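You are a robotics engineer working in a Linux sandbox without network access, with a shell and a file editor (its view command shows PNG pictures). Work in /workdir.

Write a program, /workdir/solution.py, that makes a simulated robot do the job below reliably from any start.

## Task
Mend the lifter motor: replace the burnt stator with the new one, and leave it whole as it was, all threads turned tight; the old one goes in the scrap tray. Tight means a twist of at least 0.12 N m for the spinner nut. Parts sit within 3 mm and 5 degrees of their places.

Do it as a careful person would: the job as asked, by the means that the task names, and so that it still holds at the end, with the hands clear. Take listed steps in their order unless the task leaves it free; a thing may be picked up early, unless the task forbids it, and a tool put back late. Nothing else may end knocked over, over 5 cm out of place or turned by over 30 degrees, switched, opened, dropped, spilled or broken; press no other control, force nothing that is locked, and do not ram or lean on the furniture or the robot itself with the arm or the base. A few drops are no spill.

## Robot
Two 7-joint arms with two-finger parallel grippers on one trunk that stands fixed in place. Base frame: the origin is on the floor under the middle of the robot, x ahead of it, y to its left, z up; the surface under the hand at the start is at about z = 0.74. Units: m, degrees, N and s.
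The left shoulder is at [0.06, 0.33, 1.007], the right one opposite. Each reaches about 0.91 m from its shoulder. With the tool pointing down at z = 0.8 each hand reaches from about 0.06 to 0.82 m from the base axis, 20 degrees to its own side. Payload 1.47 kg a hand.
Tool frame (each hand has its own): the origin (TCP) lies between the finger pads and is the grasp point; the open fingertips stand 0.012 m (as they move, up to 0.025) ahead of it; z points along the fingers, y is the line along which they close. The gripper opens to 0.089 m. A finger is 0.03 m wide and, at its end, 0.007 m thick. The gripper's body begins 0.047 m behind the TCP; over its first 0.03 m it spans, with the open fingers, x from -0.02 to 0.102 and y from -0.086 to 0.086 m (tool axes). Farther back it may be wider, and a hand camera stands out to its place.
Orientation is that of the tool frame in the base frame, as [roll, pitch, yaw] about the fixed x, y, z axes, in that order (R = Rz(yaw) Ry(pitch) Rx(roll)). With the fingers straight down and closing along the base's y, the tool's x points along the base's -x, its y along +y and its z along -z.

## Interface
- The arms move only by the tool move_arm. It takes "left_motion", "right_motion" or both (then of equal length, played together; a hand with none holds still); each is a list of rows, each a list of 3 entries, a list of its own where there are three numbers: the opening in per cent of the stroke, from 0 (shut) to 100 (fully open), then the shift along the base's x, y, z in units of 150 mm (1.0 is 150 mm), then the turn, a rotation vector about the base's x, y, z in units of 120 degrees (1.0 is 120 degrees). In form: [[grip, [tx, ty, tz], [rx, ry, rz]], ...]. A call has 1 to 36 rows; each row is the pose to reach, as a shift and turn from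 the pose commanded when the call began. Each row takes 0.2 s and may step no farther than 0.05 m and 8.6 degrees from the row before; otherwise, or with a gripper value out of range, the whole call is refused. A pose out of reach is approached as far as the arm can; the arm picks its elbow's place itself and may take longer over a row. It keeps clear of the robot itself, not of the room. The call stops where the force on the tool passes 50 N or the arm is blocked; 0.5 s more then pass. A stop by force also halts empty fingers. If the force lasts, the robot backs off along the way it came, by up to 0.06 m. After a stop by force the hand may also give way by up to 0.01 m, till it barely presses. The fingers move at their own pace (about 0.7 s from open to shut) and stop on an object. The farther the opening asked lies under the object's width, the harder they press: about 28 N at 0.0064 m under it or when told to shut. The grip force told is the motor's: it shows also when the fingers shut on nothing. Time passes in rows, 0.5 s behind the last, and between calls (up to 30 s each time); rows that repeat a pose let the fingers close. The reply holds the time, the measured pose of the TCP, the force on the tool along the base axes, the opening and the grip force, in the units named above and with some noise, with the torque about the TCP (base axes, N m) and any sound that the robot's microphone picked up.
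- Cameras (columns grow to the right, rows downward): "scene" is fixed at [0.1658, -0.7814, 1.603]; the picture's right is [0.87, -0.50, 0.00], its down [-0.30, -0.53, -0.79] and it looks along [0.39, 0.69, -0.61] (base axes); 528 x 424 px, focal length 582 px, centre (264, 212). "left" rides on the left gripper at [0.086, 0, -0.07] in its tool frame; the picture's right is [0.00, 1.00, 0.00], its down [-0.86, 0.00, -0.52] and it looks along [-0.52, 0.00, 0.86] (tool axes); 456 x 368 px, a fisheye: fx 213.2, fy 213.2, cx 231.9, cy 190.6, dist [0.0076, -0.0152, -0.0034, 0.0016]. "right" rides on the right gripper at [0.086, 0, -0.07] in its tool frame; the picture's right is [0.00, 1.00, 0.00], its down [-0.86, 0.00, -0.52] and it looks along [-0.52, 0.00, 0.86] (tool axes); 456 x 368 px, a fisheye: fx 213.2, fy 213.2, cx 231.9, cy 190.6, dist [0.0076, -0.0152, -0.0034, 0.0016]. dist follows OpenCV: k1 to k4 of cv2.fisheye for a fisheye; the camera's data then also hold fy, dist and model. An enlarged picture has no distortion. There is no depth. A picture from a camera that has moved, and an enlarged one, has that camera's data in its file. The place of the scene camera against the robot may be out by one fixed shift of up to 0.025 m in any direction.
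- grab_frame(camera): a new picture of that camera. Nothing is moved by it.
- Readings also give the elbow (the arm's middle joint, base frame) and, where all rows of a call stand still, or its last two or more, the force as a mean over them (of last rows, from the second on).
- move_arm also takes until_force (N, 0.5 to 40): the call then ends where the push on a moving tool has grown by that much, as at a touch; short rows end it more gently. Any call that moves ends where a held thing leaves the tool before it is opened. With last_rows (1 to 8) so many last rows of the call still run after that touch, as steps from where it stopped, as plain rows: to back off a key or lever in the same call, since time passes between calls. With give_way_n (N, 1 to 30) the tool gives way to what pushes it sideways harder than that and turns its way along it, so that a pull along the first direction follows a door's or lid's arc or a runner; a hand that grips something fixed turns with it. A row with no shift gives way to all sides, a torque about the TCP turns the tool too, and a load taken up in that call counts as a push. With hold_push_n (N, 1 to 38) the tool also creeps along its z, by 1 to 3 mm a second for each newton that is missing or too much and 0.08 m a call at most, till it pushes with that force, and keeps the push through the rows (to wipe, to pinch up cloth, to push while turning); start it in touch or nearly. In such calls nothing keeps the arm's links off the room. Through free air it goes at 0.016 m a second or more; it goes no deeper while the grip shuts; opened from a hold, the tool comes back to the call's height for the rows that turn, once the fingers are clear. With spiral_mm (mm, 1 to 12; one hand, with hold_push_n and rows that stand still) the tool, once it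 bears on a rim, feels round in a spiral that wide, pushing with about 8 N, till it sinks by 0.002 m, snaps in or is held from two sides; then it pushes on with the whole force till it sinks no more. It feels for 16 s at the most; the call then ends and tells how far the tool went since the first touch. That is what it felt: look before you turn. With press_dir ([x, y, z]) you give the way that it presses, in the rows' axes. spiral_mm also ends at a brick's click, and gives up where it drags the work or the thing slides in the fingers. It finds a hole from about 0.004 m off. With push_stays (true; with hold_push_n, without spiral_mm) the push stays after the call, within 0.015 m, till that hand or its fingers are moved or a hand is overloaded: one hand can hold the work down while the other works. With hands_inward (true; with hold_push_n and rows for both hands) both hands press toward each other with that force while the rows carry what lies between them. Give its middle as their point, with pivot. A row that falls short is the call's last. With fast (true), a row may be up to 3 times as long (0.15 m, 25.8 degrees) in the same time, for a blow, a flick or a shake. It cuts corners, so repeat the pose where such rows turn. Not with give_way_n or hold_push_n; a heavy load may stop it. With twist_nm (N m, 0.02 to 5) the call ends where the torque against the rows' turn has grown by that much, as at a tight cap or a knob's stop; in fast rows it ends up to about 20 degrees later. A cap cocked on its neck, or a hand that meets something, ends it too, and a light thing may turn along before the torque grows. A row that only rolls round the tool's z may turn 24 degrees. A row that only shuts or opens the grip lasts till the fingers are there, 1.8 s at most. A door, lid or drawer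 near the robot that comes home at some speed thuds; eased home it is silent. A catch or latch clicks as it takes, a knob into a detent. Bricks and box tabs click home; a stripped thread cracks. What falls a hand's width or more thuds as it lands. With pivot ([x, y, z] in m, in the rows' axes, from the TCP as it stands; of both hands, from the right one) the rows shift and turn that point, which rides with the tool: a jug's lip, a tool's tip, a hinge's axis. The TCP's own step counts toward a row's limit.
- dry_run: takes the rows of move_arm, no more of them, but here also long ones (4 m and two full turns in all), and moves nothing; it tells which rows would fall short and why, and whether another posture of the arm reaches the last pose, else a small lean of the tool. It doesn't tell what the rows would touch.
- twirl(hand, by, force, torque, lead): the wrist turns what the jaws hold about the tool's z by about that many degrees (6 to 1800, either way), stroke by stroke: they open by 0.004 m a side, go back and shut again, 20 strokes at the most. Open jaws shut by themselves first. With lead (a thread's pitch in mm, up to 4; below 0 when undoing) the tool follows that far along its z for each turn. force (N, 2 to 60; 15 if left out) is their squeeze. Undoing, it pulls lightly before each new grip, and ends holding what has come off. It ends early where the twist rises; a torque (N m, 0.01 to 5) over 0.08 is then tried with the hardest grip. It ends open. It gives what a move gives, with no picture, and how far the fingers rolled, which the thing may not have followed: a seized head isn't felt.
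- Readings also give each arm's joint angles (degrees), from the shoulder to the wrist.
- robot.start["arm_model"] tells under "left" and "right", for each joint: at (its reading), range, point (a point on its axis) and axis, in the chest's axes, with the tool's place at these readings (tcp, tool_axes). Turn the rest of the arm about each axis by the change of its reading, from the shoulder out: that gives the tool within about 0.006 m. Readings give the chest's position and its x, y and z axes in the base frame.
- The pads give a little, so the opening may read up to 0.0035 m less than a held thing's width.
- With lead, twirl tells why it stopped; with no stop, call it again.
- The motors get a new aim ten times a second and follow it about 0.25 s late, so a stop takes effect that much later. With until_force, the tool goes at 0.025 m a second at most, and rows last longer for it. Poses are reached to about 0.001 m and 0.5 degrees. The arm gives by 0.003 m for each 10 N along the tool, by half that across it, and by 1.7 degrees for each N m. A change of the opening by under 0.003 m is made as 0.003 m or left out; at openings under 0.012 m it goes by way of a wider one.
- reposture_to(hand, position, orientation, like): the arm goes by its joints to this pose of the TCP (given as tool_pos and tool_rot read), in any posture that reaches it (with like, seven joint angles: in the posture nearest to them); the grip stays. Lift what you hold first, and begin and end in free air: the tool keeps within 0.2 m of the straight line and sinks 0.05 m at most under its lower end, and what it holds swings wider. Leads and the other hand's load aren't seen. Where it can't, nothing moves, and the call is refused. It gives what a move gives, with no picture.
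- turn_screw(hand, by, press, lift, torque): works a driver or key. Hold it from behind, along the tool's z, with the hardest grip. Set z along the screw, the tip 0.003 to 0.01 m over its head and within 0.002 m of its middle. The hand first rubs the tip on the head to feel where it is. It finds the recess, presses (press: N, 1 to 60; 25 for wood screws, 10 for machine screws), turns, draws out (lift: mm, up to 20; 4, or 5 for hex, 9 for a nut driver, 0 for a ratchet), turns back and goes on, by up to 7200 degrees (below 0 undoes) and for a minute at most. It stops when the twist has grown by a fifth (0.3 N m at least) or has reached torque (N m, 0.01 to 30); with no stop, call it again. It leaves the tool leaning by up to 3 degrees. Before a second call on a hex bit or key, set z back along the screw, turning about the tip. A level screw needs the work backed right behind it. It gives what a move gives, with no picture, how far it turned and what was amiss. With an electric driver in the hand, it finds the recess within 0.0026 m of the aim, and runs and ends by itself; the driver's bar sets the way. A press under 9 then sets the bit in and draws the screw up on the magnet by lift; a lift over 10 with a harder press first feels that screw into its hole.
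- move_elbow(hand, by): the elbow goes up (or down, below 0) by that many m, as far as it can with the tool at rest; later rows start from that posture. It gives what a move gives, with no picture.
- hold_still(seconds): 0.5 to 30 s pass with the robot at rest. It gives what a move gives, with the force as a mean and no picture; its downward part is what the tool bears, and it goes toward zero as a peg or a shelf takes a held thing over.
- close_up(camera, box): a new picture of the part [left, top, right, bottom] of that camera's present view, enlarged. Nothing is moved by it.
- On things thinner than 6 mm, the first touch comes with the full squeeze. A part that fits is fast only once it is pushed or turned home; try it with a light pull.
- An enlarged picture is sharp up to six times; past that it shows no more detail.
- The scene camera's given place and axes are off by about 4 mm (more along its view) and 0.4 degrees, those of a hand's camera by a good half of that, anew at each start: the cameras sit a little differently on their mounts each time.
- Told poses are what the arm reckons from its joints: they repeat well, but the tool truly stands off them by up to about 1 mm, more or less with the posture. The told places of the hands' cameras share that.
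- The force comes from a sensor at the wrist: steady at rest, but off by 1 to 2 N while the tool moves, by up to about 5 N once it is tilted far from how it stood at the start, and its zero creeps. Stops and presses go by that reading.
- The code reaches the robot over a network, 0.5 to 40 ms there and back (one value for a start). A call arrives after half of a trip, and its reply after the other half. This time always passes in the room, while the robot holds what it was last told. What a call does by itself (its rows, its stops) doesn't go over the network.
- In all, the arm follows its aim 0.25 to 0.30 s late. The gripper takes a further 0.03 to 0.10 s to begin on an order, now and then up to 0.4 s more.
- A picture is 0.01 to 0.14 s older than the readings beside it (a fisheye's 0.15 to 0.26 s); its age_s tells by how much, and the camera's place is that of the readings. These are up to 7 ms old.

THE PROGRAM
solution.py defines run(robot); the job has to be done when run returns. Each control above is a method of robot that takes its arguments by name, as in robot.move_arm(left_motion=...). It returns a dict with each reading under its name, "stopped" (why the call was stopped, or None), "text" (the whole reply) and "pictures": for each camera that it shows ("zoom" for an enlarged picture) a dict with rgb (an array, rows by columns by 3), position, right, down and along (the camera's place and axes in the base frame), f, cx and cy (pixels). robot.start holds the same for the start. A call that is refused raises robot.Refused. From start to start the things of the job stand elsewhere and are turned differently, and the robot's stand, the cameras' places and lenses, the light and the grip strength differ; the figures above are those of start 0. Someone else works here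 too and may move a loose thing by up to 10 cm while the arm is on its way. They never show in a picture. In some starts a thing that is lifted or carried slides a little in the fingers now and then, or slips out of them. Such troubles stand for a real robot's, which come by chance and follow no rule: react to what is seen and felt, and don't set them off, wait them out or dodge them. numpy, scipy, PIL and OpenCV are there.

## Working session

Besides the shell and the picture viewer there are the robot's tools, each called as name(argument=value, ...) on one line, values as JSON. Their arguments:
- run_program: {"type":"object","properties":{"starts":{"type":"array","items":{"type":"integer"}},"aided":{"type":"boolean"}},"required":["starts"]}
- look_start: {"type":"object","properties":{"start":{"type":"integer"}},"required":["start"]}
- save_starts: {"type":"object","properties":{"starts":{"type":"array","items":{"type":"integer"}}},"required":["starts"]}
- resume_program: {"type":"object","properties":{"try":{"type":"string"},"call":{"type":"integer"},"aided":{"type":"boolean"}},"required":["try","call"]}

Start 0 reads:
time: 0.0
left_tool_pos: [0.4845, 0.2258, 1.0048]
left_tool_rot: [180.0, 0.1, -179.9]
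left_wrist_force: [0.0, 0.0, 0.0]
left_wrist_torque: [0.0, 0.0, 0.0]
left_finger_gap: 0.0888
left_grasp_force: 0.1
left_joint angles: [93.6, -26.3, -68.6, 117.8, -25.5, 74.0, -145.3]
left_elbow: [0.116, 0.4399, 1.278]
right_tool_pos: [0.4153, -0.204, 1.0931]
right_tool_rot: [-180.0, 0.1, -179.9]
right_wrist_force: [0.0, 0.0, 0.0]
right_wrist_torque: [0.0, 0.0, 0.0]
right_finger_gap: 0.0888
right_grasp_force: 0.1
right_joint angles: [80.2, -31.2, -44.9, 114.9, -21.5, 88.4, -139.7]
right_elbow: [0.0761, -0.455, 1.2772]
chest position: [-0.0002, -0.0, 1.007]
chest axes: [[1.0, 0.0004, 0.0], [-0.0004, 1.0, 0.0], [0.0, 0.0, 1.0]]
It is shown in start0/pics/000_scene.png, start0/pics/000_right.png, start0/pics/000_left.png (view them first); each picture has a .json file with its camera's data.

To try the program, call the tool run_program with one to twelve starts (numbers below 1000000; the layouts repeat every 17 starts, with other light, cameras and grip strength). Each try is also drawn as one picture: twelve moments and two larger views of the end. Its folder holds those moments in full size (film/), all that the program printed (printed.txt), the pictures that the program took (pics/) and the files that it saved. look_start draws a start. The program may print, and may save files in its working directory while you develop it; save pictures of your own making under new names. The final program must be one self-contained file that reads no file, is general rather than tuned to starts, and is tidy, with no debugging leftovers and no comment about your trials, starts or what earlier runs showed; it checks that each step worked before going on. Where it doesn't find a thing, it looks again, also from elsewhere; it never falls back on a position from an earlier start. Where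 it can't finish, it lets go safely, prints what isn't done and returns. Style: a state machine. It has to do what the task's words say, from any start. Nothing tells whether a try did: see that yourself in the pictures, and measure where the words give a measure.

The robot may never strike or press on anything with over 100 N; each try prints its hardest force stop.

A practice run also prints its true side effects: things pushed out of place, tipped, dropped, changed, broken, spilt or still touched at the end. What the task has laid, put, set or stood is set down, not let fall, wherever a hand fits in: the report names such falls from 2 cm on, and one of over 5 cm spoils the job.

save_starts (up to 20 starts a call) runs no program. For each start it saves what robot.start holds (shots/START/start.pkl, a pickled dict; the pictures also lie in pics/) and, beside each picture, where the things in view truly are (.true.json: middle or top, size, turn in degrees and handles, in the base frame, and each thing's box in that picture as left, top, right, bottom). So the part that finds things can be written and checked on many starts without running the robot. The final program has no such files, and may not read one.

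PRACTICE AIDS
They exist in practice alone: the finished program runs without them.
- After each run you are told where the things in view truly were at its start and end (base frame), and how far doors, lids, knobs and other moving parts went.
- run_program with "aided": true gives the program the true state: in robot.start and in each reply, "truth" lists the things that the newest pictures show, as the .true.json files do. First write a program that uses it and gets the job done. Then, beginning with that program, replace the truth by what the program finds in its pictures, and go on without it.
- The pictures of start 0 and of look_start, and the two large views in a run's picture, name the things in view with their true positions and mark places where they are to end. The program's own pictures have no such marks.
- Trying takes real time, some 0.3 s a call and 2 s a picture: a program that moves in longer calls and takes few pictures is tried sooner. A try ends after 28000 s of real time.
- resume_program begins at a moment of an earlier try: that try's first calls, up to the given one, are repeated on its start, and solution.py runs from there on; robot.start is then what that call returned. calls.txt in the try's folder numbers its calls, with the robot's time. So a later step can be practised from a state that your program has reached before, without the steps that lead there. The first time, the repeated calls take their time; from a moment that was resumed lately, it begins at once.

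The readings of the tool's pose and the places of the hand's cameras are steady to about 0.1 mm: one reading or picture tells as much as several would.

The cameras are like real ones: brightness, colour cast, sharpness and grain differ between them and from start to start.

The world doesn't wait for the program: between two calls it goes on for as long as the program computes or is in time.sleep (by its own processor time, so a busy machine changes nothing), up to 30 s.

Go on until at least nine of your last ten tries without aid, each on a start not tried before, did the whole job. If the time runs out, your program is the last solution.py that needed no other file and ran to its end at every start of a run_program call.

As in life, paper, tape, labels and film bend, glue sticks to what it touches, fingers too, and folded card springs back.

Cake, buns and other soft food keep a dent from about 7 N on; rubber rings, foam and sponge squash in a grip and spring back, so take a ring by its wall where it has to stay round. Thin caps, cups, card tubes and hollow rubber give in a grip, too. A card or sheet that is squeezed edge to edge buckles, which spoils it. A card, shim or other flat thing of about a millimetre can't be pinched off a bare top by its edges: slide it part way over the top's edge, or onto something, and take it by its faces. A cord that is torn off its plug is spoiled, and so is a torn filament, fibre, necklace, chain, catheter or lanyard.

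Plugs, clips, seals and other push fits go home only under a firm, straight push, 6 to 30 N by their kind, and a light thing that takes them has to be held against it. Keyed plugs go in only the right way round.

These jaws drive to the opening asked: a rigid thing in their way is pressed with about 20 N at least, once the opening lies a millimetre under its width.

```bash
cd /workdir; ls -laR . | head -50; cat start0/pics/*.json; nproc; free -g; python3 -c "import cv2, scipy, numpy; print(cv2.__version__, scipy.__version__, numpy.__version__)"; pip list 2>/dev/null
```

```text
.:
total 16
drwxr-xr-x  4 agent agent 4096 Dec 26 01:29 .
drwxr-xr-x 22 root  root  4096 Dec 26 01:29 ..
drwxr-xr-x  2 agent agent 4096 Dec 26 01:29 pics
drwxr-xr-x  3 agent agent 4096 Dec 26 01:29 start0

./pics:
total 8
drwxr-xr-x 2 agent agent 4096 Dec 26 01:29 .
drwxr-xr-x 4 agent agent 4096 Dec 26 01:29 ..

./start0:
total 12
drwxr-xr-x 3 agent agent 4096 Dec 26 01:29 .
drwxr-xr-x 4 agent agent 4096 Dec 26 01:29 ..
drwxr-xr-x 2 agent agent 4096 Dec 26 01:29 pics

./start0/pics:
total 864
drwxr-xr-x 2 agent agent   4096 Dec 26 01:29 .
drwxr-xr-x 3 agent agent   4096 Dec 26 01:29 ..
-rw-r--r-- 1 agent agent    271 Jan  1  1970 000_left.json
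-rw-r--r-- 1 agent agent 253398 Jan  1  1970 000_left.png
-rw-r--r-- 1 agent agent    269 Jan  1  1970 000_right.json
-rw-r--r-- 1 agent agent 224843 Jan  1  1970 000_right.png
-rw-r--r-- 1 agent agent    198 Jan  1  1970 000_scene.json
-rw-r--r-- 1 agent agent 384346 Jan  1  1970 000_scene.png
{"position": [0.3983, 0.2255, 1.0754], "right": [0.0004, 1.0, -0.0005], "down": [0.8546, -0.0, 0.5194], "along": [0.5194, -0.0007, -0.8546], "f": 213.2, "cx": 231.9, "cy": 190.6, "fy": 213.2, "dist": [0.0076, -0.0152, -0.0034, 0.0016], "model": "fisheye", "age_s": 0.221}{"position": [0.3294, -0.2045, 1.163], "right": [0.0002, 1.0, 0.0002], "down": [0.8548, -0.0002, 0.5189], "along": [0.5189, -0.0, -0.8548], "f": 213.2, "cx": 231.9, "cy": 190.6, "fy": 213.2, "dist": [0.0076, -0.0152, -0.0034, 0.0016], "model": "fisheye", "age_s": 0.24}{"position": [0.1658, -0.7814, 1.603], "right": [0.8667, -0.4989, 0.0], "down": [-0.3049, -0.5297, -0.7915], "along": [0.3948, 0.6859, -0.6112], "f": 582.5, "cx": 264.0, "cy": 212.0, "age_s": 0.024}2
               total        used        free      shared  buff/cache   available
Mem:               3           0           3           0           0           3
Swap:              0           0           0
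4.12.0 1.16.1 2.3.5
```

View /workdir/start0/pics/000_scene.png

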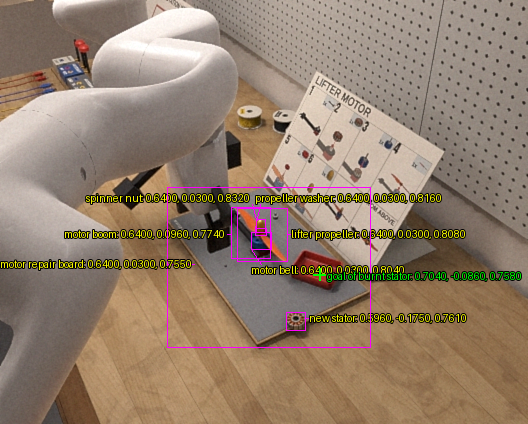

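View /workdir/start0/pics/000_right.png

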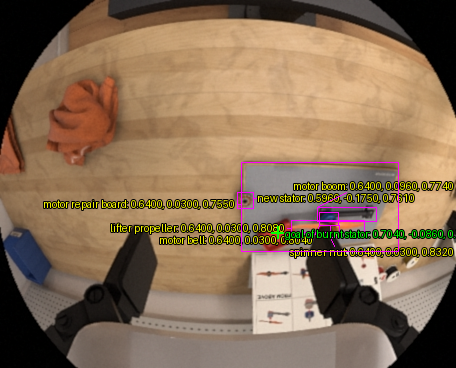

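View /workdir/start0/pics/000_left.png

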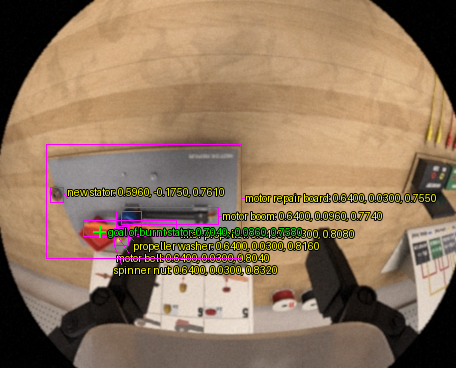

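save_starts(starts=[0,1,2,3,4,5,6,7,8,9,10,11,12,13,14,15,16])

```text
shots/0: start.pkl, pics/000_scene.true.json, pics/000_right.true.json, pics/000_left.true.json
shots/1: start.pkl, pics/000_scene.true.json, pics/000_right.true.json, pics/000_left.true.json
shots/2: start.pkl, pics/000_scene.true.json, pics/000_right.true.json, pics/000_left.true.json
shots/3: start.pkl, pics/000_scene.true.json, pics/000_right.true.json, pics/000_left.true.json
shots/4: start.pkl, pics/000_scene.true.json, pics/000_right.true.json, pics/000_left.true.json
shots/5: start.pkl, pics/000_scene.true.json, pics/000_right.true.json, pics/000_left.true.json
shots/6: start.pkl, pics/000_scene.true.json, pics/000_right.true.json, pics/000_left.true.json
shots/7: start.pkl, pics/000_scene.true.json, pics/000_right.true.json, pics/000_left.true.json
shots/8: start.pkl, pics/000_scene.true.json, pics/000_right.true.json, pics/000_left.true.json
shots/9: start.pkl, pics/000_scene.true.json, pics/000_right.true.json, pics/000_left.true.json
shots/10: start.pkl, pics/000_scene.true.json, pics/000_right.true.json, pics/000_left.true.json
shots/11: start.pkl, pics/000_scene.true.json, pics/000_right.true.json, pics/000_left.true.json
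shots/12: start.pkl, pics/000_scene.true.json, pics/000_right.true.json, pics/000_left.true.json
shots/13: start.pkl, pics/000_scene.true.json, pics/000_right.true.json, pics/000_left.true.json
shots/14: start.pkl, pics/000_scene.true.json, pics/000_right.true.json, pics/000_left.true.json
shots/15: start.pkl, pics/000_scene.true.json, pics/000_right.true.json, pics/000_left.true.json
shots/16: start.pkl, pics/000_scene.true.json, pics/000_right.true.json, pics/000_left.true.json
```

```bash
cd /workdir; ls shots/0 shots/0/pics; cat shots/0/pics/000_scene.true.json; echo; python3 -c "
import pickle
d=pickle.load(open('shots/0/start.pkl','rb'))
for k,v in d.items():
    if k=='pictures':
        for c,p in v.items(): print(c,{a:(b.shape if hasattr(b,'shape') and a=='rgb' else b) for a,b in p.items()})
    else: print(k,repr(v))
"
```

```text
shots/0:
pics
start.pkl

shots/0/pics:
000_left.json
000_left.png
000_left.true.json
000_right.json
000_right.png
000_right.true.json
000_scene.json
000_scene.png
000_scene.true.json
{"time_s": 0.0, "things": [{"name": "new stator", "centre": [0.596, -0.175, 0.761], "size": [0.035, 0.035, 0.014], "yaw": 148.0, "tilt": 0, "foot_top_z": [0.754, 0.768], "box": [286, 312, 305, 330]}, {"name": "lifter propeller", "centre": [0.64, 0.03, 0.808], "size": [0.2, 0.021, 0.01], "yaw": -90.0, "tilt": 0, "foot_top_z": [0.803, 0.813], "box": [237, 208, 287, 261]}, {"name": "propeller washer", "centre": [0.64, 0.03, 0.816], "size": [0.022, 0.022, 0.006], "yaw": -90.0, "tilt": 0, "foot_top_z": [0.813, 0.819], "box": [255, 228, 266, 235]}, {"name": "motor bell", "centre": [0.64, 0.03, 0.804], "size": [0.042, 0.042, 0.046], "yaw": -90.0, "tilt": 0, "foot_top_z": [0.781, 0.827], "box": [251, 232, 271, 249]}, {"name": "spinner nut", "centre": [0.64, 0.03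, 0.832], "size": [0.02, 0.02, 0.025], "yaw": -90.0, "tilt": 0, "foot_top_z": [0.819, 0.844], "box": [256, 219, 265, 232]}, {"name": "scrap tray", "top": [0.704, -0.086, 0.758], "size": [0.084, 0.064], "yaw": 122.0}, {"name": "motor boom", "centre": [0.64, 0.096, 0.774], "size": [0.173, 0.042, 0.041], "yaw": -90.0, "tilt": 0, "foot_top_z": [0.754, 0.795], "box": [231, 207, 270, 258]}, {"name": "motor repair board", "centre": [0.64, 0.03, 0.755], "size": [0.42, 0.26, 0.03], "yaw": -90.0, "tilt": 0, "foot_top_z": [0.74, 0.77], "box": [167, 187, 370, 347]}]}
stopped None
text 'time: 0.0\nleft_tool_pos: [0.4845, 0.2258, 1.0048]\nleft_tool_rot: [180.0, 0.1, -179.9]\nleft_wrist_force: [0.0, 0.0, 0.0]\nleft_wrist_torque: [0.0, 0.0, 0.0]\nleft_finger_gap: 0.0888\nleft_grasp_force: 0.1\nleft_joint angles: [93.6, -26.3, -68.6, 117.8, -25.5, 74.0, -145.3]\nleft_elbow: [0.116, 0.4399, 1.278]\nright_tool_pos: [0.4153, -0.204, 1.0931]\nright_tool_rot: [-180.0, 0.1, -179.9]\nright_wrist_force: [0.0, 0.0, 0.0]\nright_wrist_torque: [0.0, 0.0, 0.0]\nright_finger_gap: 0.0888\nright_grasp_force: 0.1\nright_joint angles: [80.2, -31.2, -44.9, 114.9, -21.5, 88.4, -139.7]\nright_elbow: [0.0761, -0.455, 1.2772]\nchest position: [-0.0002, -0.0, 1.007]\nchest axes: [[1.0, 0.0004, 0.0], [-0.0004, 1.0, 0.0], [0.0, 0.0, 1.0]]'
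time 0.0
left_tool_pos [0.4845, 0.2258, 1.0048]
left_tool_rot [180.0, 0.1, -179.9]
left_wrist_force [0.0, 0.0, 0.0]
left_wrist_torque [0.0, 0.0, 0.0]
left_finger_gap 0.0888
left_grasp_force 0.1
left_joint angles [93.6, -26.3, -68.6, 117.8, -25.5, 74.0, -145.3]
left_elbow [0.116, 0.4399, 1.278]
right_tool_pos [0.4153, -0.204, 1.0931]
right_tool_rot [-180.0, 0.1, -179.9]
right_wrist_force [0.0, 0.0, 0.0]
right_wrist_torque [0.0, 0.0, 0.0]
right_finger_gap 0.0888
right_grasp_force 0.1
right_joint angles [80.2, -31.2, -44.9, 114.9, -21.5, 88.4, -139.7]
right_elbow [0.0761, -0.455, 1.2772]
chest position [-0.0002, -0.0, 1.007]
chest axes [[1.0, 0.0004, 0.0], [-0.0004, 1.0, 0.0], [0.0, 0.0, 1.0]]
scene {'position': array([ 0.1658, -0.7814,  1.603 ]), 'right': array([ 0.8667, -0.4989,  0.    ]), 'down': array([-0.3049, -0.5297, -0.7915]), 'along': array([ 0.3948,  0.6859, -0.6112]), 'f': 582.5, 'cx': 264.0, 'cy': 212.0, 'age_s': 0.024, 'rgb': (424, 528, 3)}
right {'position': array([ 0.3294, -0.2045,  1.163 ]), 'right': array([2.e-04, 1.e+00, 2.e-04]), 'down': array([ 8.548e-01, -2.000e-04,  5.189e-01]), 'along': array([ 0.5189, -0.    , -0.8548]), 'f': 213.2, 'cx': 231.9, 'cy': 190.6, 'fy': 213.2, 'dist': array([ 0.0076, -0.0152, -0.0034,  0.0016]), 'model': 'fisheye', 'age_s': 0.24, 'rgb': (368, 456, 3)}
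left {'position': array([0.3983, 0.2255, 1.0754]), 'right': array([ 4.e-04,  1.e+00, -5.e-04]), 'down': array([ 0.8546, -0.    ,  0.5194]), 'along': array([ 5.194e-01, -7.000e-04, -8.546e-01]), 'f': 213.2, 'cx': 231.9, 'cy': 190.6, 'fy': 213.2, 'dist': array([ 0.0076, -0.0152, -0.0034,  0.0016]), 'model': 'fisheye', 'age_s': 0.221, 'rgb': (368, 456, 3)}
arm_model {'left': {'at': [93.58, -26.33, -68.58, 117.76, -25.46, 73.98, -145.29], 'range': [[-175.0, 175.0], [-116.0, 118.0], [-175.0, 175.0], [-3.0, 181.0], [-175.0, 175.0], [-95.0, 178.0], [-175.0, 175.0]], 'point': [[0.06, 0.33, 0.0], [0.06, 0.33, 0.0], [0.0681, 0.4597, 0.2626], [0.1158, 0.4395, 0.2711], [0.4215, 0.2687, 0.2445], [0.4215, 0.2687, 0.2445], [0.4842, 0.2254, 0.1477]], 'axis': [[0.0, 0.0, -1.0], [0.9981, -0.0624, 0.0], [-0.0277, -0.4427, -0.8963], [0.4166, 0.8099, -0.4129], [-0.7912, 0.5467, 0.2741], [0.5686, 0.8226, 0.0005], [-0.0018, 0.0006, 1.0]], 'slides': [False, False, False, False, False, False, False], 'tcp': [0.4845, 0.2254, -0.0021], 'tool_axes': [[-1.0, -0.001, -0.0018], [-0.001, 1.0, -0.0006], [0.0018, -0.0006, -1.0]]}, 'right': {'at': [80.22, -31.24, -44.95, 114.86, -21.54, 88.43, -139.7], 'range': [[-175.0, 175.0], [-116.0, 118.0], [-175.0, 175.0], [-3.0, 181.0], [-175.0, 175.0], [-95.0, 178.0], [-175.0, 175.0]], 'point': [[0.06, -0.33, 0.0], [0.06, -0.33, 0.0], [0.0342, -0.4797, 0.2505], [0.0761, -0.4547, 0.2698], [0.3569, -0.2535, 0.3328], [0.3569, -0.2535, 0.3328], [0.415, -0.2043, 0.2359]], 'axis': [[0.0, 0.0, 1.0], [-0.9855, 0.1698, 0.0], [-0.0881, -0.511, 0.855], [-0.5949, 0.7155, 0.3663], [0.7619, 0.6471, -0.0265], [-0.6474, 0.7622, -0.0008], [0.0012, 0.0, -1.0]], 'slides': [False, False, False, False, False, False, False], 'tcp': [0.4152, -0.2043, 0.0861], 'tool_axes': [[-1.0, -0.0007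, -0.0012], [-0.0007, 1.0, 0.0], [0.0012, 0.0, -1.0]]}}
```

```bash
cd /workdir; python3 -c "
import json,pickle
for s in range(17):
    d=pickle.load(open(f'shots/{s}/start.pkl','rb'))
    print('---',s,d['left_tool_pos'],d['left_tool_rot'],d['right_tool_pos'],d['right_tool_rot'], d['pictures']['scene']['position'])
    seen={}
    for c in ['scene','left','right']:
        t=json.load(open(f'shots/{s}/pics/000_{c}.true.json'))
        L=t if isinstance(t,list) else t.get('things',t)
        for o in L:
            seen.setdefault(o['name'],{k:v for k,v in o.items() if k not in('box','name')})
    for k,v in seen.items(): print('  ',k,v)
"
```

```text
--- 0 [0.4845, 0.2258, 1.0048] [180.0, 0.1, -179.9] [0.4153, -0.204, 1.0931] [-180.0, 0.1, -179.9] [ 0.1658 -0.7814  1.603 ]
   new stator {'centre': [0.596, -0.175, 0.761], 'size': [0.035, 0.035, 0.014], 'yaw': 148.0, 'tilt': 0, 'foot_top_z': [0.754, 0.768]}
   lifter propeller {'centre': [0.64, 0.03, 0.808], 'size': [0.2, 0.021, 0.01], 'yaw': -90.0, 'tilt': 0, 'foot_top_z': [0.803, 0.813]}
   propeller washer {'centre': [0.64, 0.03, 0.816], 'size': [0.022, 0.022, 0.006], 'yaw': -90.0, 'tilt': 0, 'foot_top_z': [0.813, 0.819]}
   motor bell {'centre': [0.64, 0.03, 0.804], 'size': [0.042, 0.042, 0.046], 'yaw': -90.0, 'tilt': 0, 'foot_top_z': [0.781, 0.827]}
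   spinner nut {'centre': [0.64, 0.03, 0.832], 'size': [0.02, 0.02, 0.025], 'yaw': -90.0, 'tilt': 0, 'foot_top_z': [0.819, 0.844]}
   scrap tray {'top': [0.704, -0.086, 0.758], 'size': [0.084, 0.064], 'yaw': 122.0}
   motor boom {'centre': [0.64, 0.096, 0.774], 'size': [0.173, 0.042, 0.041], 'yaw': -90.0, 'tilt': 0, 'foot_top_z': [0.754, 0.795]}
   motor repair board {'centre': [0.64, 0.03, 0.755], 'size': [0.42, 0.26, 0.03], 'yaw': -90.0, 'tilt': 0, 'foot_top_z': [0.74, 0.77]}
--- 1 [0.4463, 0.2936, 1.0456] [-179.9, 0.1, -179.8] [0.383, -0.0817, 1.1047] [180.0, 0.0, 180.0] [ 0.448  -0.3933  1.5162]
   new stator {'centre': [0.708, 0.103, 0.761], 'size': [0.035, 0.035, 0.014], 'yaw': 44.0, 'tilt': 0, 'foot_top_z': [0.754, 0.768]}
   lifter propeller {'centre': [0.74, 0.18, 0.808], 'size': [0.2, 0.021, 0.01], 'yaw': -90.0, 'tilt': 0, 'foot_top_z': [0.803, 0.813]}
   propeller washer {'centre': [0.74, 0.18, 0.816], 'size': [0.022, 0.022, 0.006], 'yaw': -90.0, 'tilt': 0, 'foot_top_z': [0.813, 0.819]}
   motor bell {'centre': [0.74, 0.18, 0.804], 'size': [0.042, 0.042, 0.046], 'yaw': -90.0, 'tilt': 0, 'foot_top_z': [0.781, 0.827]}
   spinner nut {'centre': [0.74, 0.18, 0.832], 'size': [0.02, 0.02, 0.025], 'yaw': -90.0, 'tilt': 0, 'foot_top_z': [0.819, 0.844]}
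   scrap tray {'top': [0.751, -0.054, 0.754], 'size': [0.084, 0.064], 'yaw': -57.0}
   motor boom {'centre': [0.74, 0.245, 0.774], 'size': [0.173, 0.042, 0.041], 'yaw': -90.0, 'tilt': 0, 'foot_top_z': [0.754, 0.795]}
   motor repair board {'centre': [0.74, 0.18, 0.755], 'size': [0.42, 0.26, 0.03], 'yaw': -90.0, 'tilt': 0, 'foot_top_z': [0.74, 0.77]}
--- 2 [0.447, 0.2927, 1.0464] [180.0, 0.1, -179.9] [0.4448, -0.1273, 1.0582] [180.0, 0.0, 180.0] [ 0.4208 -0.3677  1.5208]
   new stator {'centre': [0.689, -0.028, 0.761], 'size': [0.035, 0.035, 0.014], 'yaw': -99.0, 'tilt': 0, 'foot_top_z': [0.754, 0.768]}
   lifter propeller {'centre': [0.69, 0.08, 0.808], 'size': [0.2, 0.021, 0.01], 'yaw': -90.0, 'tilt': 0, 'foot_top_z': [0.803, 0.813]}
   propeller washer {'centre': [0.69, 0.08, 0.816], 'size': [0.022, 0.022, 0.006], 'yaw': -90.0, 'tilt': 0, 'foot_top_z': [0.813, 0.819]}
   motor bell {'centre': [0.69, 0.08, 0.804], 'size': [0.042, 0.042, 0.046], 'yaw': -90.0, 'tilt': 0, 'foot_top_z': [0.781, 0.827]}
   spinner nut {'centre': [0.69, 0.08, 0.832], 'size': [0.02, 0.02, 0.025], 'yaw': -90.0, 'tilt': 0, 'foot_top_z': [0.819, 0.844]}
   scrap tray {'top': [0.784, 0.0, 0.758], 'size': [0.084, 0.064], 'yaw': -147.0}
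   motor boom {'centre': [0.69, 0.146, 0.774], 'size': [0.173, 0.042, 0.041], 'yaw': -90.0, 'tilt': 0, 'foot_top_z': [0.754, 0.795]}
   motor repair board {'centre': [0.69, 0.08, 0.755], 'size': [0.42, 0.26, 0.03], 'yaw': -90.0, 'tilt': 0, 'foot_top_z': [0.74, 0.77]}
--- 3 [0.3468, 0.1819, 1.1066] [180.0, 0.0, 180.0] [0.4415, -0.139, 1.0505] [180.0, 0.0, -180.0] [0.1824 0.6471 1.7668]
   new stator {'centre': [0.682, -0.035, 0.761], 'size': [0.035, 0.035, 0.014], 'yaw': -144.0, 'tilt': 0, 'foot_top_z': [0.754, 0.768]}
   lifter propeller {'centre': [0.69, 0.08, 0.808], 'size': [0.2, 0.021, 0.01], 'yaw': -90.0, 'tilt': 0, 'foot_top_z': [0.803, 0.813]}
   propeller washer {'centre': [0.69, 0.08, 0.816], 'size': [0.022, 0.022, 0.006], 'yaw': -90.0, 'tilt': 0, 'foot_top_z': [0.813, 0.819]}
   motor bell {'centre': [0.69, 0.08, 0.804], 'size': [0.042, 0.042, 0.046], 'yaw': -90.0, 'tilt': 0, 'foot_top_z': [0.781, 0.827]}
   spinner nut {'centre': [0.69, 0.08, 0.832], 'size': [0.02, 0.02, 0.025], 'yaw': -90.0, 'tilt': 0, 'foot_top_z': [0.819, 0.844]}
   scrap tray {'top': [0.773, -0.114, 0.758], 'size': [0.084, 0.064], 'yaw': 12.0}
   motor repair board {'centre': [0.69, 0.08, 0.755], 'size': [0.42, 0.26, 0.03], 'yaw': -90.0, 'tilt': 0, 'foot_top_z': [0.74, 0.77]}
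--- 4 [0.4816, 0.2163, 1.0024] [-180.0, 0.0, -180.0] [0.3709, -0.1238, 1.0989] [-179.9, 0.0, -179.9] [ 0.3394 -0.4823  1.4251]
   new stator {'centre': [0.72, -0.189, 0.756], 'size': [0.035, 0.035, 0.014], 'yaw': 40.0, 'tilt': 36, 'foot_top_z': [0.735, 0.776]}
   lifter propeller {'centre': [0.64, 0.03, 0.808], 'size': [0.2, 0.021, 0.01], 'yaw': -90.0, 'tilt': 0, 'foot_top_z': [0.803, 0.813]}
   propeller washer {'centre': [0.64, 0.03, 0.816], 'size': [0.022, 0.022, 0.006], 'yaw': -90.0, 'tilt': 0, 'foot_top_z': [0.813, 0.819]}
   motor bell {'centre': [0.64, 0.03, 0.804], 'size': [0.042, 0.042, 0.046], 'yaw': -90.0, 'tilt': 0, 'foot_top_z': [0.781, 0.827]}
   spinner nut {'centre': [0.64, 0.03, 0.832], 'size': [0.02, 0.02, 0.025], 'yaw': -90.0, 'tilt': 0, 'foot_top_z': [0.819, 0.844]}
   scrap tray {'top': [0.735, -0.081, 0.758], 'size': [0.084, 0.064], 'yaw': -5.0}
   motor boom {'centre': [0.64, 0.096, 0.774], 'size': [0.173, 0.042, 0.041], 'yaw': -90.0, 'tilt': 0, 'foot_top_z': [0.754, 0.795]}
   motor repair board {'centre': [0.64, 0.03, 0.755], 'size': [0.42, 0.26, 0.03], 'yaw': -90.0, 'tilt': 0, 'foot_top_z': [0.74, 0.77]}
--- 5 [0.4044, 0.2249, 1.0571] [180.0, 0.0, -180.0] [0.423, -0.187, 1.0669] [-180.0, 0.1, -179.8] [0.3966 0.597  1.3999]
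   new stator {'centre': [0.776, 0.071, 0.761], 'size': [0.035, 0.035, 0.014], 'yaw': 101.0, 'tilt': 0, 'foot_top_z': [0.754, 0.768]}
   lifter propeller {'centre': [0.69, 0.08, 0.808], 'size': [0.2, 0.021, 0.01], 'yaw': -90.0, 'tilt': 0, 'foot_top_z': [0.803, 0.813]}
   propeller washer {'centre': [0.69, 0.08, 0.816], 'size': [0.022, 0.022, 0.006], 'yaw': -90.0, 'tilt': 0, 'foot_top_z': [0.813, 0.819]}
   motor bell {'centre': [0.69, 0.08, 0.804], 'size': [0.042, 0.042, 0.046], 'yaw': -90.0, 'tilt': 0, 'foot_top_z': [0.781, 0.827]}
   spinner nut {'centre': [0.69, 0.08, 0.832], 'size': [0.02, 0.02, 0.025], 'yaw': -90.0, 'tilt': 0, 'foot_top_z': [0.819, 0.844]}
   scrap tray {'top': [0.727, -0.155, 0.753], 'size': [0.084, 0.064], 'yaw': -16.0}
   motor boom {'centre': [0.69, 0.146, 0.774], 'size': [0.173, 0.042, 0.041], 'yaw': -90.0, 'tilt': 0, 'foot_top_z': [0.754, 0.795]}
   orange crew t-shirt {'centre': [0.449, -0.5, 0.77], 'corners': [[0.355, -0.405, 0.755], [0.438, -0.606, 0.753], [0.561, -0.536, 0.746], [0.449, -0.4, 0.749]], 'top_z': 0.828, 'own_corners': [[0.371, -0.479, 0.742], [0.437, -0.529, 0.745], [0.436, -0.586, 0.741], [0.393, -0.411, 0.741]], 'lies_open': 0.18, 'neck': [0.547, -0.525, 0.749]}
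   motor repair board {'centre': [0.69, 0.08, 0.755], 'size': [0.42, 0.26, 0.03], 'yaw': -90.0, 'tilt': 0, 'foot_top_z': [0.74, 0.77]}
--- 6 [0.5272, 0.3333, 1.0038] [180.0, 0.0, 179.9] [0.3867, -0.0581, 1.0911] [-180.0, 0.0, -179.9] [ 0.4311 -0.3452  1.5239]
   new stator {'centre': [0.723, 0.141, 0.761], 'size': [0.035, 0.035, 0.014], 'yaw': 149.0, 'tilt': 0, 'foot_top_z': [0.754, 0.768]}
   lifter propeller {'centre': [0.64, 0.13, 0.808], 'size': [0.2, 0.021, 0.01], 'yaw': -90.0, 'tilt': 0, 'foot_top_z': [0.803, 0.813]}
   propeller washer {'centre': [0.64, 0.13, 0.816], 'size': [0.022, 0.022, 0.006], 'yaw': -90.0, 'tilt': 0, 'foot_top_z': [0.813, 0.819]}
   motor bell {'centre': [0.64, 0.13, 0.804], 'size': [0.042, 0.042, 0.046], 'yaw': -90.0, 'tilt': 0, 'foot_top_z': [0.781, 0.827]}
   spinner nut {'centre': [0.64, 0.13, 0.832], 'size': [0.02, 0.02, 0.025], 'yaw': -90.0, 'tilt': 0, 'foot_top_z': [0.819, 0.844]}
   burnt stator {'centre': [0.64, 0.13, 0.785], 'size': [0.035, 0.035, 0.014], 'yaw': -90.0, 'tilt': 0, 'foot_top_z': [0.778, 0.792]}
   scrap tray {'top': [0.67, -0.109, 0.753], 'size': [0.084, 0.064], 'yaw': 133.0}
   motor boom {'centre': [0.64, 0.195, 0.774], 'size': [0.173, 0.042, 0.041], 'yaw': -90.0, 'tilt': 0, 'foot_top_z': [0.754, 0.795]}
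   motor repair board {'centre': [0.64, 0.13, 0.755], 'size': [0.42, 0.26, 0.03], 'yaw': -90.0, 'tilt': 0, 'foot_top_z': [0.74, 0.77]}
--- 7 [0.4136, 0.2085, 1.051] [179.9, 0.2, 180.0] [0.381, -0.0899, 1.0582] [180.0, 0.0, 180.0] [ 0.3779 -0.4826  1.4152]
   new stator {'centre': [0.745, -0.095, 0.761], 'size': [0.035, 0.035, 0.014], 'yaw': -43.0, 'tilt': 0, 'foot_top_z': [0.754, 0.768]}
   lifter propeller {'centre': [0.69, 0.08, 0.808], 'size': [0.2, 0.021, 0.01], 'yaw': -90.0, 'tilt': 0, 'foot_top_z': [0.803, 0.813]}
   propeller washer {'centre': [0.69, 0.08, 0.816], 'size': [0.022, 0.022, 0.006], 'yaw': -90.0, 'tilt': 0, 'foot_top_z': [0.813, 0.819]}
   motor bell {'centre': [0.69, 0.08, 0.804], 'size': [0.042, 0.042, 0.046], 'yaw': -90.0, 'tilt': 0, 'foot_top_z': [0.781, 0.827]}
   spinner nut {'centre': [0.69, 0.08, 0.832], 'size': [0.02, 0.02, 0.025], 'yaw': -90.0, 'tilt': 0, 'foot_top_z': [0.819, 0.844]}
   scrap tray {'top': [0.784, 0.05, 0.758], 'size': [0.084, 0.064], 'yaw': 30.0}
   motor boom {'centre': [0.69, 0.145, 0.774], 'size': [0.173, 0.042, 0.041], 'yaw': -90.0, 'tilt': 0, 'foot_top_z': [0.754, 0.795]}
   motor repair board {'centre': [0.69, 0.08, 0.755], 'size': [0.42, 0.26, 0.03], 'yaw': -90.0, 'tilt': 0, 'foot_top_z': [0.74, 0.77]}
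--- 8 [0.3895, 0.2503, 1.081] [179.9, 0.1, -179.9] [0.3792, -0.0972, 1.0613] [179.9, 0.0, 180.0] [0.3538 0.5043 1.5595]
   new stator {'centre': [0.605, 0.034, 0.761], 'size': [0.035, 0.035, 0.014], 'yaw': -66.0, 'tilt': 0, 'foot_top_z': [0.754, 0.768]}
   lifter propeller {'centre': [0.64, 0.18, 0.808], 'size': [0.2, 0.021, 0.01], 'yaw': -90.0, 'tilt': 0, 'foot_top_z': [0.803, 0.813]}
   propeller washer {'centre': [0.64, 0.18, 0.816], 'size': [0.022, 0.022, 0.006], 'yaw': -90.0, 'tilt': 0, 'foot_top_z': [0.813, 0.819]}
   motor bell {'centre': [0.64, 0.18, 0.804], 'size': [0.042, 0.042, 0.046], 'yaw': -90.0, 'tilt': 0, 'foot_top_z': [0.781, 0.827]}
   spinner nut {'centre': [0.64, 0.18, 0.832], 'size': [0.02, 0.02, 0.025], 'yaw': -90.0, 'tilt': 0, 'foot_top_z': [0.819, 0.844]}
   burnt stator {'centre': [0.64, 0.18, 0.785], 'size': [0.035, 0.035, 0.014], 'yaw': -90.0, 'tilt': 0, 'foot_top_z': [0.778, 0.792]}
   scrap tray {'top': [0.713, 0.096, 0.758], 'size': [0.084, 0.064], 'yaw': 170.0}
   motor boom {'centre': [0.64, 0.246, 0.774], 'size': [0.173, 0.042, 0.041], 'yaw': -90.0, 'tilt': 0, 'foot_top_z': [0.754, 0.795]}
   orange crew t-shirt {'centre': [0.398, -0.4, 0.77], 'corners': [[0.305, -0.305, 0.755], [0.388, -0.506, 0.753], [0.511, -0.436, 0.746], [0.399, -0.3, 0.749]], 'top_z': 0.828, 'own_corners': [[0.321, -0.379, 0.742], [0.387, -0.429, 0.745], [0.386, -0.486, 0.741], [0.343, -0.311, 0.741]], 'lies_open': 0.18, 'neck': [0.497, -0.425, 0.749]}
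   motor repair board {'centre': [0.64, 0.18, 0.755], 'size': [0.42, 0.26, 0.03], 'yaw': -90.0, 'tilt': 0, 'foot_top_z': [0.74, 0.77]}
--- 9 [0.4103, 0.214, 1.0529] [179.9, 0.1, 179.8] [0.4288, -0.1739, 1.076] [180.0, 0.1, 180.0] [0.4504 0.6748 1.3691]
   new stator {'centre': [0.689, -0.152, 0.747], 'size': [0.035, 0.035, 0.014], 'yaw': 95.0, 'tilt': 0, 'foot_top_z': [0.74, 0.754]}
   lifter propeller {'centre': [0.64, 0.08, 0.808], 'size': [0.2, 0.021, 0.01], 'yaw': -90.0, 'tilt': 0, 'foot_top_z': [0.803, 0.813]}
   propeller washer {'centre': [0.64, 0.08, 0.816], 'size': [0.022, 0.022, 0.006], 'yaw': -90.0, 'tilt': 0, 'foot_top_z': [0.813, 0.819]}
   motor bell {'centre': [0.64, 0.08, 0.804], 'size': [0.042, 0.042, 0.046], 'yaw': -90.0, 'tilt': 0, 'foot_top_z': [0.781, 0.827]}
   spinner nut {'centre': [0.64, 0.08, 0.832], 'size': [0.02, 0.02, 0.025], 'yaw': -90.0, 'tilt': 0, 'foot_top_z': [0.819, 0.844]}
   scrap tray {'top': [0.728, 0.124, 0.758], 'size': [0.084, 0.064], 'yaw': 179.0}
   motor boom {'centre': [0.64, 0.146, 0.774], 'size': [0.173, 0.042, 0.041], 'yaw': -90.0, 'tilt': 0, 'foot_top_z': [0.754, 0.795]}
   motor repair board {'centre': [0.64, 0.08, 0.755], 'size': [0.42, 0.26, 0.03], 'yaw': -90.0, 'tilt': 0, 'foot_top_z': [0.74, 0.77]}
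   orange crew t-shirt {'centre': [0.399, -0.5, 0.77], 'corners': [[0.305, -0.405, 0.755], [0.388, -0.606, 0.753], [0.511, -0.536, 0.746], [0.399, -0.4, 0.749]], 'top_z': 0.828, 'own_corners': [[0.321, -0.479, 0.742], [0.387, -0.529, 0.745], [0.386, -0.586, 0.741], [0.343, -0.411, 0.741]], 'lies_open': 0.18, 'neck': [0.497, -0.525, 0.749]}
--- 10 [0.4077, 0.2204, 1.052] [180.0, 0.0, -179.9] [0.4487, -0.1145, 1.0119] [-180.0, 0.0, -180.0] [0.4653 0.6219 1.4196]
   new stator {'centre': [0.664, -0.051, 0.761], 'size': [0.035, 0.035, 0.014], 'yaw': 103.0, 'tilt': 0, 'foot_top_z': [0.754, 0.768]}
   lifter propeller {'centre': [0.69, 0.08, 0.808], 'size': [0.2, 0.021, 0.01], 'yaw': -90.0, 'tilt': 0, 'foot_top_z': [0.803, 0.813]}
   propeller washer {'centre': [0.69, 0.08, 0.816], 'size': [0.022, 0.022, 0.006], 'yaw': -90.0, 'tilt': 0, 'foot_top_z': [0.813, 0.819]}
   motor bell {'centre': [0.69, 0.08, 0.804], 'size': [0.042, 0.042, 0.046], 'yaw': -90.0, 'tilt': 0, 'foot_top_z': [0.781, 0.827]}
   spinner nut {'centre': [0.69, 0.08, 0.832], 'size': [0.02, 0.02, 0.025], 'yaw': -90.0, 'tilt': 0, 'foot_top_z': [0.819, 0.844]}
   scrap tray {'top': [0.781, 0.115, 0.758], 'size': [0.084, 0.064], 'yaw': -143.0}
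   motor repair board {'centre': [0.69, 0.08, 0.755], 'size': [0.42, 0.26, 0.03], 'yaw': -90.0, 'tilt': 0, 'foot_top_z': [0.74, 0.77]}
   motor boom {'centre': [0.69, 0.146, 0.774], 'size': [0.173, 0.042, 0.041], 'yaw': -90.0, 'tilt': 0, 'foot_top_z': [0.754, 0.795]}
--- 11 [0.4538, 0.2815, 1.0213] [180.0, -0.1, -180.0] [0.4622, -0.0316, 1.0262] [180.0, 0.0, 179.9] [0.3524 0.6494 1.4438]
   new stator {'centre': [0.715, 0.163, 0.761], 'size': [0.035, 0.035, 0.014], 'yaw': -23.0, 'tilt': 0, 'foot_top_z': [0.754, 0.768]}
   lifter propeller {'centre': [0.64, 0.18, 0.808], 'size': [0.2, 0.021, 0.01], 'yaw': -90.0, 'tilt': 0, 'foot_top_z': [0.803, 0.813]}
   propeller washer {'centre': [0.64, 0.18, 0.816], 'size': [0.022, 0.022, 0.006], 'yaw': -90.0, 'tilt': 0, 'foot_top_z': [0.813, 0.819]}
   motor bell {'centre': [0.64, 0.18, 0.804], 'size': [0.042, 0.042, 0.046], 'yaw': -90.0, 'tilt': 0, 'foot_top_z': [0.781, 0.827]}
   spinner nut {'centre': [0.64, 0.18, 0.832], 'size': [0.02, 0.02, 0.025], 'yaw': -90.0, 'tilt': 0, 'foot_top_z': [0.819, 0.844]}
   scrap tray {'top': [0.677, -0.037, 0.756], 'size': [0.084, 0.064], 'yaw': 179.0}
   motor boom {'centre': [0.64, 0.245, 0.774], 'size': [0.173, 0.042, 0.041], 'yaw': -90.0, 'tilt': 0, 'foot_top_z': [0.754, 0.795]}
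   motor repair board {'centre': [0.64, 0.18, 0.755], 'size': [0.42, 0.26, 0.03], 'yaw': -90.0, 'tilt': 0, 'foot_top_z': [0.74, 0.77]}
--- 12 [0.3432, 0.1896, 1.1068] [-179.9, 0.0, -179.9] [0.4512, -0.1025, 1.0511] [-180.0, 0.0, 180.0] [ 0.4008 -0.4706  1.4529]
   new stator {'centre': [0.737, 0.085, 0.761], 'size': [0.035, 0.035, 0.014], 'yaw': 35.0, 'tilt': 0, 'foot_top_z': [0.754, 0.768]}
   lifter propeller {'centre': [0.64, 0.13, 0.808], 'size': [0.2, 0.021, 0.01], 'yaw': -90.0, 'tilt': 0, 'foot_top_z': [0.803, 0.813]}
   propeller washer {'centre': [0.64, 0.13, 0.816], 'size': [0.022, 0.022, 0.006], 'yaw': -90.0, 'tilt': 0, 'foot_top_z': [0.813, 0.819]}
   motor bell {'centre': [0.64, 0.13, 0.804], 'size': [0.042, 0.042, 0.046], 'yaw': -90.0, 'tilt': 0, 'foot_top_z': [0.781, 0.827]}
   spinner nut {'centre': [0.64, 0.13, 0.832], 'size': [0.02, 0.02, 0.025], 'yaw': -90.0, 'tilt': 0, 'foot_top_z': [0.819, 0.844]}
   scrap tray {'top': [0.644, -0.098, 0.754], 'size': [0.084, 0.064], 'yaw': -176.0}
   motor repair board {'centre': [0.64, 0.13, 0.755], 'size': [0.42, 0.26, 0.03], 'yaw': -90.0, 'tilt': 0, 'foot_top_z': [0.74, 0.77]}
--- 13 [0.4158, 0.2038, 1.0461] [180.0, 0.0, -179.9] [0.375, -0.1129, 1.0644] [-180.0, 0.0, 180.0] [ 0.3828 -0.4847  1.4344]
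   new stator {'centre': [0.682, -0.141, 0.755], 'size': [0.035, 0.035, 0.014], 'yaw': 50.0, 'tilt': 32, 'foot_top_z': [0.736, 0.774]}
   lifter propeller {'centre': [0.69, 0.08, 0.808], 'size': [0.2, 0.021, 0.01], 'yaw': -90.0, 'tilt': 0, 'foot_top_z': [0.803, 0.813]}
   propeller washer {'centre': [0.69, 0.08, 0.816], 'size': [0.022, 0.022, 0.006], 'yaw': -90.0, 'tilt': 0, 'foot_top_z': [0.813, 0.819]}
   motor bell {'centre': [0.69, 0.08, 0.804], 'size': [0.042, 0.042, 0.046], 'yaw': -90.0, 'tilt': 0, 'foot_top_z': [0.781, 0.827]}
   spinner nut {'centre': [0.69, 0.08, 0.832], 'size': [0.02, 0.02, 0.025], 'yaw': -90.0, 'tilt': 0, 'foot_top_z': [0.819, 0.844]}
   scrap tray {'top': [0.769, -0.013, 0.758], 'size': [0.084, 0.064], 'yaw': 41.0}
   motor boom {'centre': [0.69, 0.146, 0.774], 'size': [0.173, 0.042, 0.041], 'yaw': -90.0, 'tilt': 0, 'foot_top_z': [0.754, 0.795]}
   motor repair board {'centre': [0.69, 0.08, 0.755], 'size': [0.42, 0.26, 0.03], 'yaw': -90.0, 'tilt': 0, 'foot_top_z': [0.74, 0.77]}
--- 14 [0.4309, 0.3154, 1.0161] [180.0, -0.1, -180.0] [0.3904, -0.0315, 1.0632] [180.0, 0.0, -180.0] [ 0.4732 -0.2931  1.5388]
   new stator {'centre': [0.777, 0.205, 0.761], 'size': [0.035, 0.035, 0.014], 'yaw': -26.0, 'tilt': 0, 'foot_top_z': [0.754, 0.768]}
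   lifter propeller {'centre': [0.69, 0.18, 0.808], 'size': [0.2, 0.021, 0.01], 'yaw': -90.0, 'tilt': 0, 'foot_top_z': [0.803, 0.813]}
   propeller washer {'centre': [0.69, 0.18, 0.816], 'size': [0.022, 0.022, 0.006], 'yaw': -90.0, 'tilt': 0, 'foot_top_z': [0.813, 0.819]}
   motor bell {'centre': [0.69, 0.18, 0.804], 'size': [0.042, 0.042, 0.046], 'yaw': -90.0, 'tilt': 0, 'foot_top_z': [0.781, 0.827]}
   spinner nut {'centre': [0.69, 0.18, 0.832], 'size': [0.02, 0.02, 0.025], 'yaw': -90.0, 'tilt': 0, 'foot_top_z': [0.819, 0.844]}
   scrap tray {'top': [0.703, 0.013, 0.758], 'size': [0.084, 0.064], 'yaw': 84.0}
   motor boom {'centre': [0.69, 0.246, 0.774], 'size': [0.173, 0.042, 0.041], 'yaw': -90.0, 'tilt': 0, 'foot_top_z': [0.754, 0.795]}
   motor repair board {'centre': [0.69, 0.18, 0.755], 'size': [0.42, 0.26, 0.03], 'yaw': -90.0, 'tilt': 0, 'foot_top_z': [0.74, 0.77]}
--- 15 [0.3916, 0.2469, 1.0869] [-180.0, 0.0, -179.9] [0.3646, -0.1429, 1.082] [-179.9, -0.2, -179.9] [ 0.0488 -0.6487  1.6342]
   new stator {'centre': [0.596, -0.008, 0.761], 'size': [0.035, 0.035, 0.014], 'yaw': -161.0, 'tilt': 0, 'foot_top_z': [0.754, 0.768]}
   lifter propeller {'centre': [0.64, 0.08, 0.808], 'size': [0.2, 0.021, 0.01], 'yaw': -90.0, 'tilt': 0, 'foot_top_z': [0.803, 0.813]}
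   motor bell {'centre': [0.64, 0.08, 0.804], 'size': [0.042, 0.042, 0.046], 'yaw': -90.0, 'tilt': 0, 'foot_top_z': [0.781, 0.827]}
   spinner nut {'centre': [0.64, 0.08, 0.832], 'size': [0.02, 0.02, 0.025], 'yaw': -90.0, 'tilt': 0, 'foot_top_z': [0.819, 0.844]}
   scrap tray {'top': [0.598, -0.117, 0.758], 'size': [0.084, 0.064], 'yaw': 8.0}
   motor boom {'centre': [0.64, 0.146, 0.774], 'size': [0.173, 0.042, 0.041], 'yaw': -90.0, 'tilt': 0, 'foot_top_z': [0.754, 0.795]}
--- 16 [0.375, 0.2714, 1.106] [-180.0, -0.1, -179.9] [0.4524, -0.0979, 1.0396] [-180.0, 0.0, -180.0] [0.2771 0.6119 1.3786]
   new stator {'centre': [0.641, 0.005, 0.761], 'size': [0.035, 0.035, 0.014], 'yaw': -170.0, 'tilt': 0, 'foot_top_z': [0.754, 0.768]}
   lifter propeller {'centre': [0.64, 0.13, 0.808], 'size': [0.2, 0.021, 0.01], 'yaw': -90.0, 'tilt': 0, 'foot_top_z': [0.803, 0.813]}
   propeller washer {'centre': [0.64, 0.13, 0.816], 'size': [0.022, 0.022, 0.006], 'yaw': -90.0, 'tilt': 0, 'foot_top_z': [0.813, 0.819]}
   motor bell {'centre': [0.64, 0.13, 0.804], 'size': [0.042, 0.042, 0.046], 'yaw': -90.0, 'tilt': 0, 'foot_top_z': [0.781, 0.827]}
   spinner nut {'centre': [0.64, 0.13, 0.832], 'size': [0.02, 0.02, 0.025], 'yaw': -90.0, 'tilt': 0, 'foot_top_z': [0.819, 0.844]}
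   scrap tray {'top': [0.734, -0.065, 0.758], 'size': [0.084, 0.064], 'yaw': -19.0}
   motor repair board {'centre': [0.64, 0.13, 0.755], 'size': [0.42, 0.26, 0.03], 'yaw': -90.0, 'tilt': 0, 'foot_top_z': [0.74, 0.77]}
   motor boom {'centre': [0.64, 0.196, 0.774], 'size': [0.173, 0.042, 0.041], 'yaw': -90.0, 'tilt': 0, 'foot_top_z': [0.754, 0.795]}
   orange crew t-shirt {'centre': [0.399, -0.45, 0.77], 'corners': [[0.305, -0.355, 0.755], [0.388, -0.556, 0.753], [0.511, -0.486, 0.746], [0.399, -0.35, 0.749]], 'top_z': 0.828, 'own_corners': [[0.321, -0.429, 0.742], [0.387, -0.479, 0.745], [0.386, -0.536, 0.741], [0.343, -0.361, 0.741]], 'lies_open': 0.18, 'neck': [0.497, -0.475, 0.749]}
```

```bash
cd /workdir; python3 -c "
import cv2,numpy as np
ims=[cv2.imread(f'shots/{s}/pics/000_scene.png') for s in range(17)]
print([i.shape for i in ims])
for k in range(2):
    sub=ims[k*9:k*9+9]
    while len(sub)<9: sub.append(np.zeros_like(ims[0]))
    cv2.imwrite(f'm{k}.png',np.vstack([np.hstack(sub[i*3:i*3+3]) for i in range(3)]))
"
```

```text
[(424, 528, 3), (424, 528, 3), (424, 528, 3), (424, 528, 3), (424, 528, 3), (424, 528, 3), (424, 528, 3), (424, 528, 3), (424, 528, 3), (424, 528, 3), (424, 528, 3), (424, 528, 3), (424, 528, 3), (424, 528, 3), (424, 528, 3), (424, 528, 3), (424, 528, 3)]
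```

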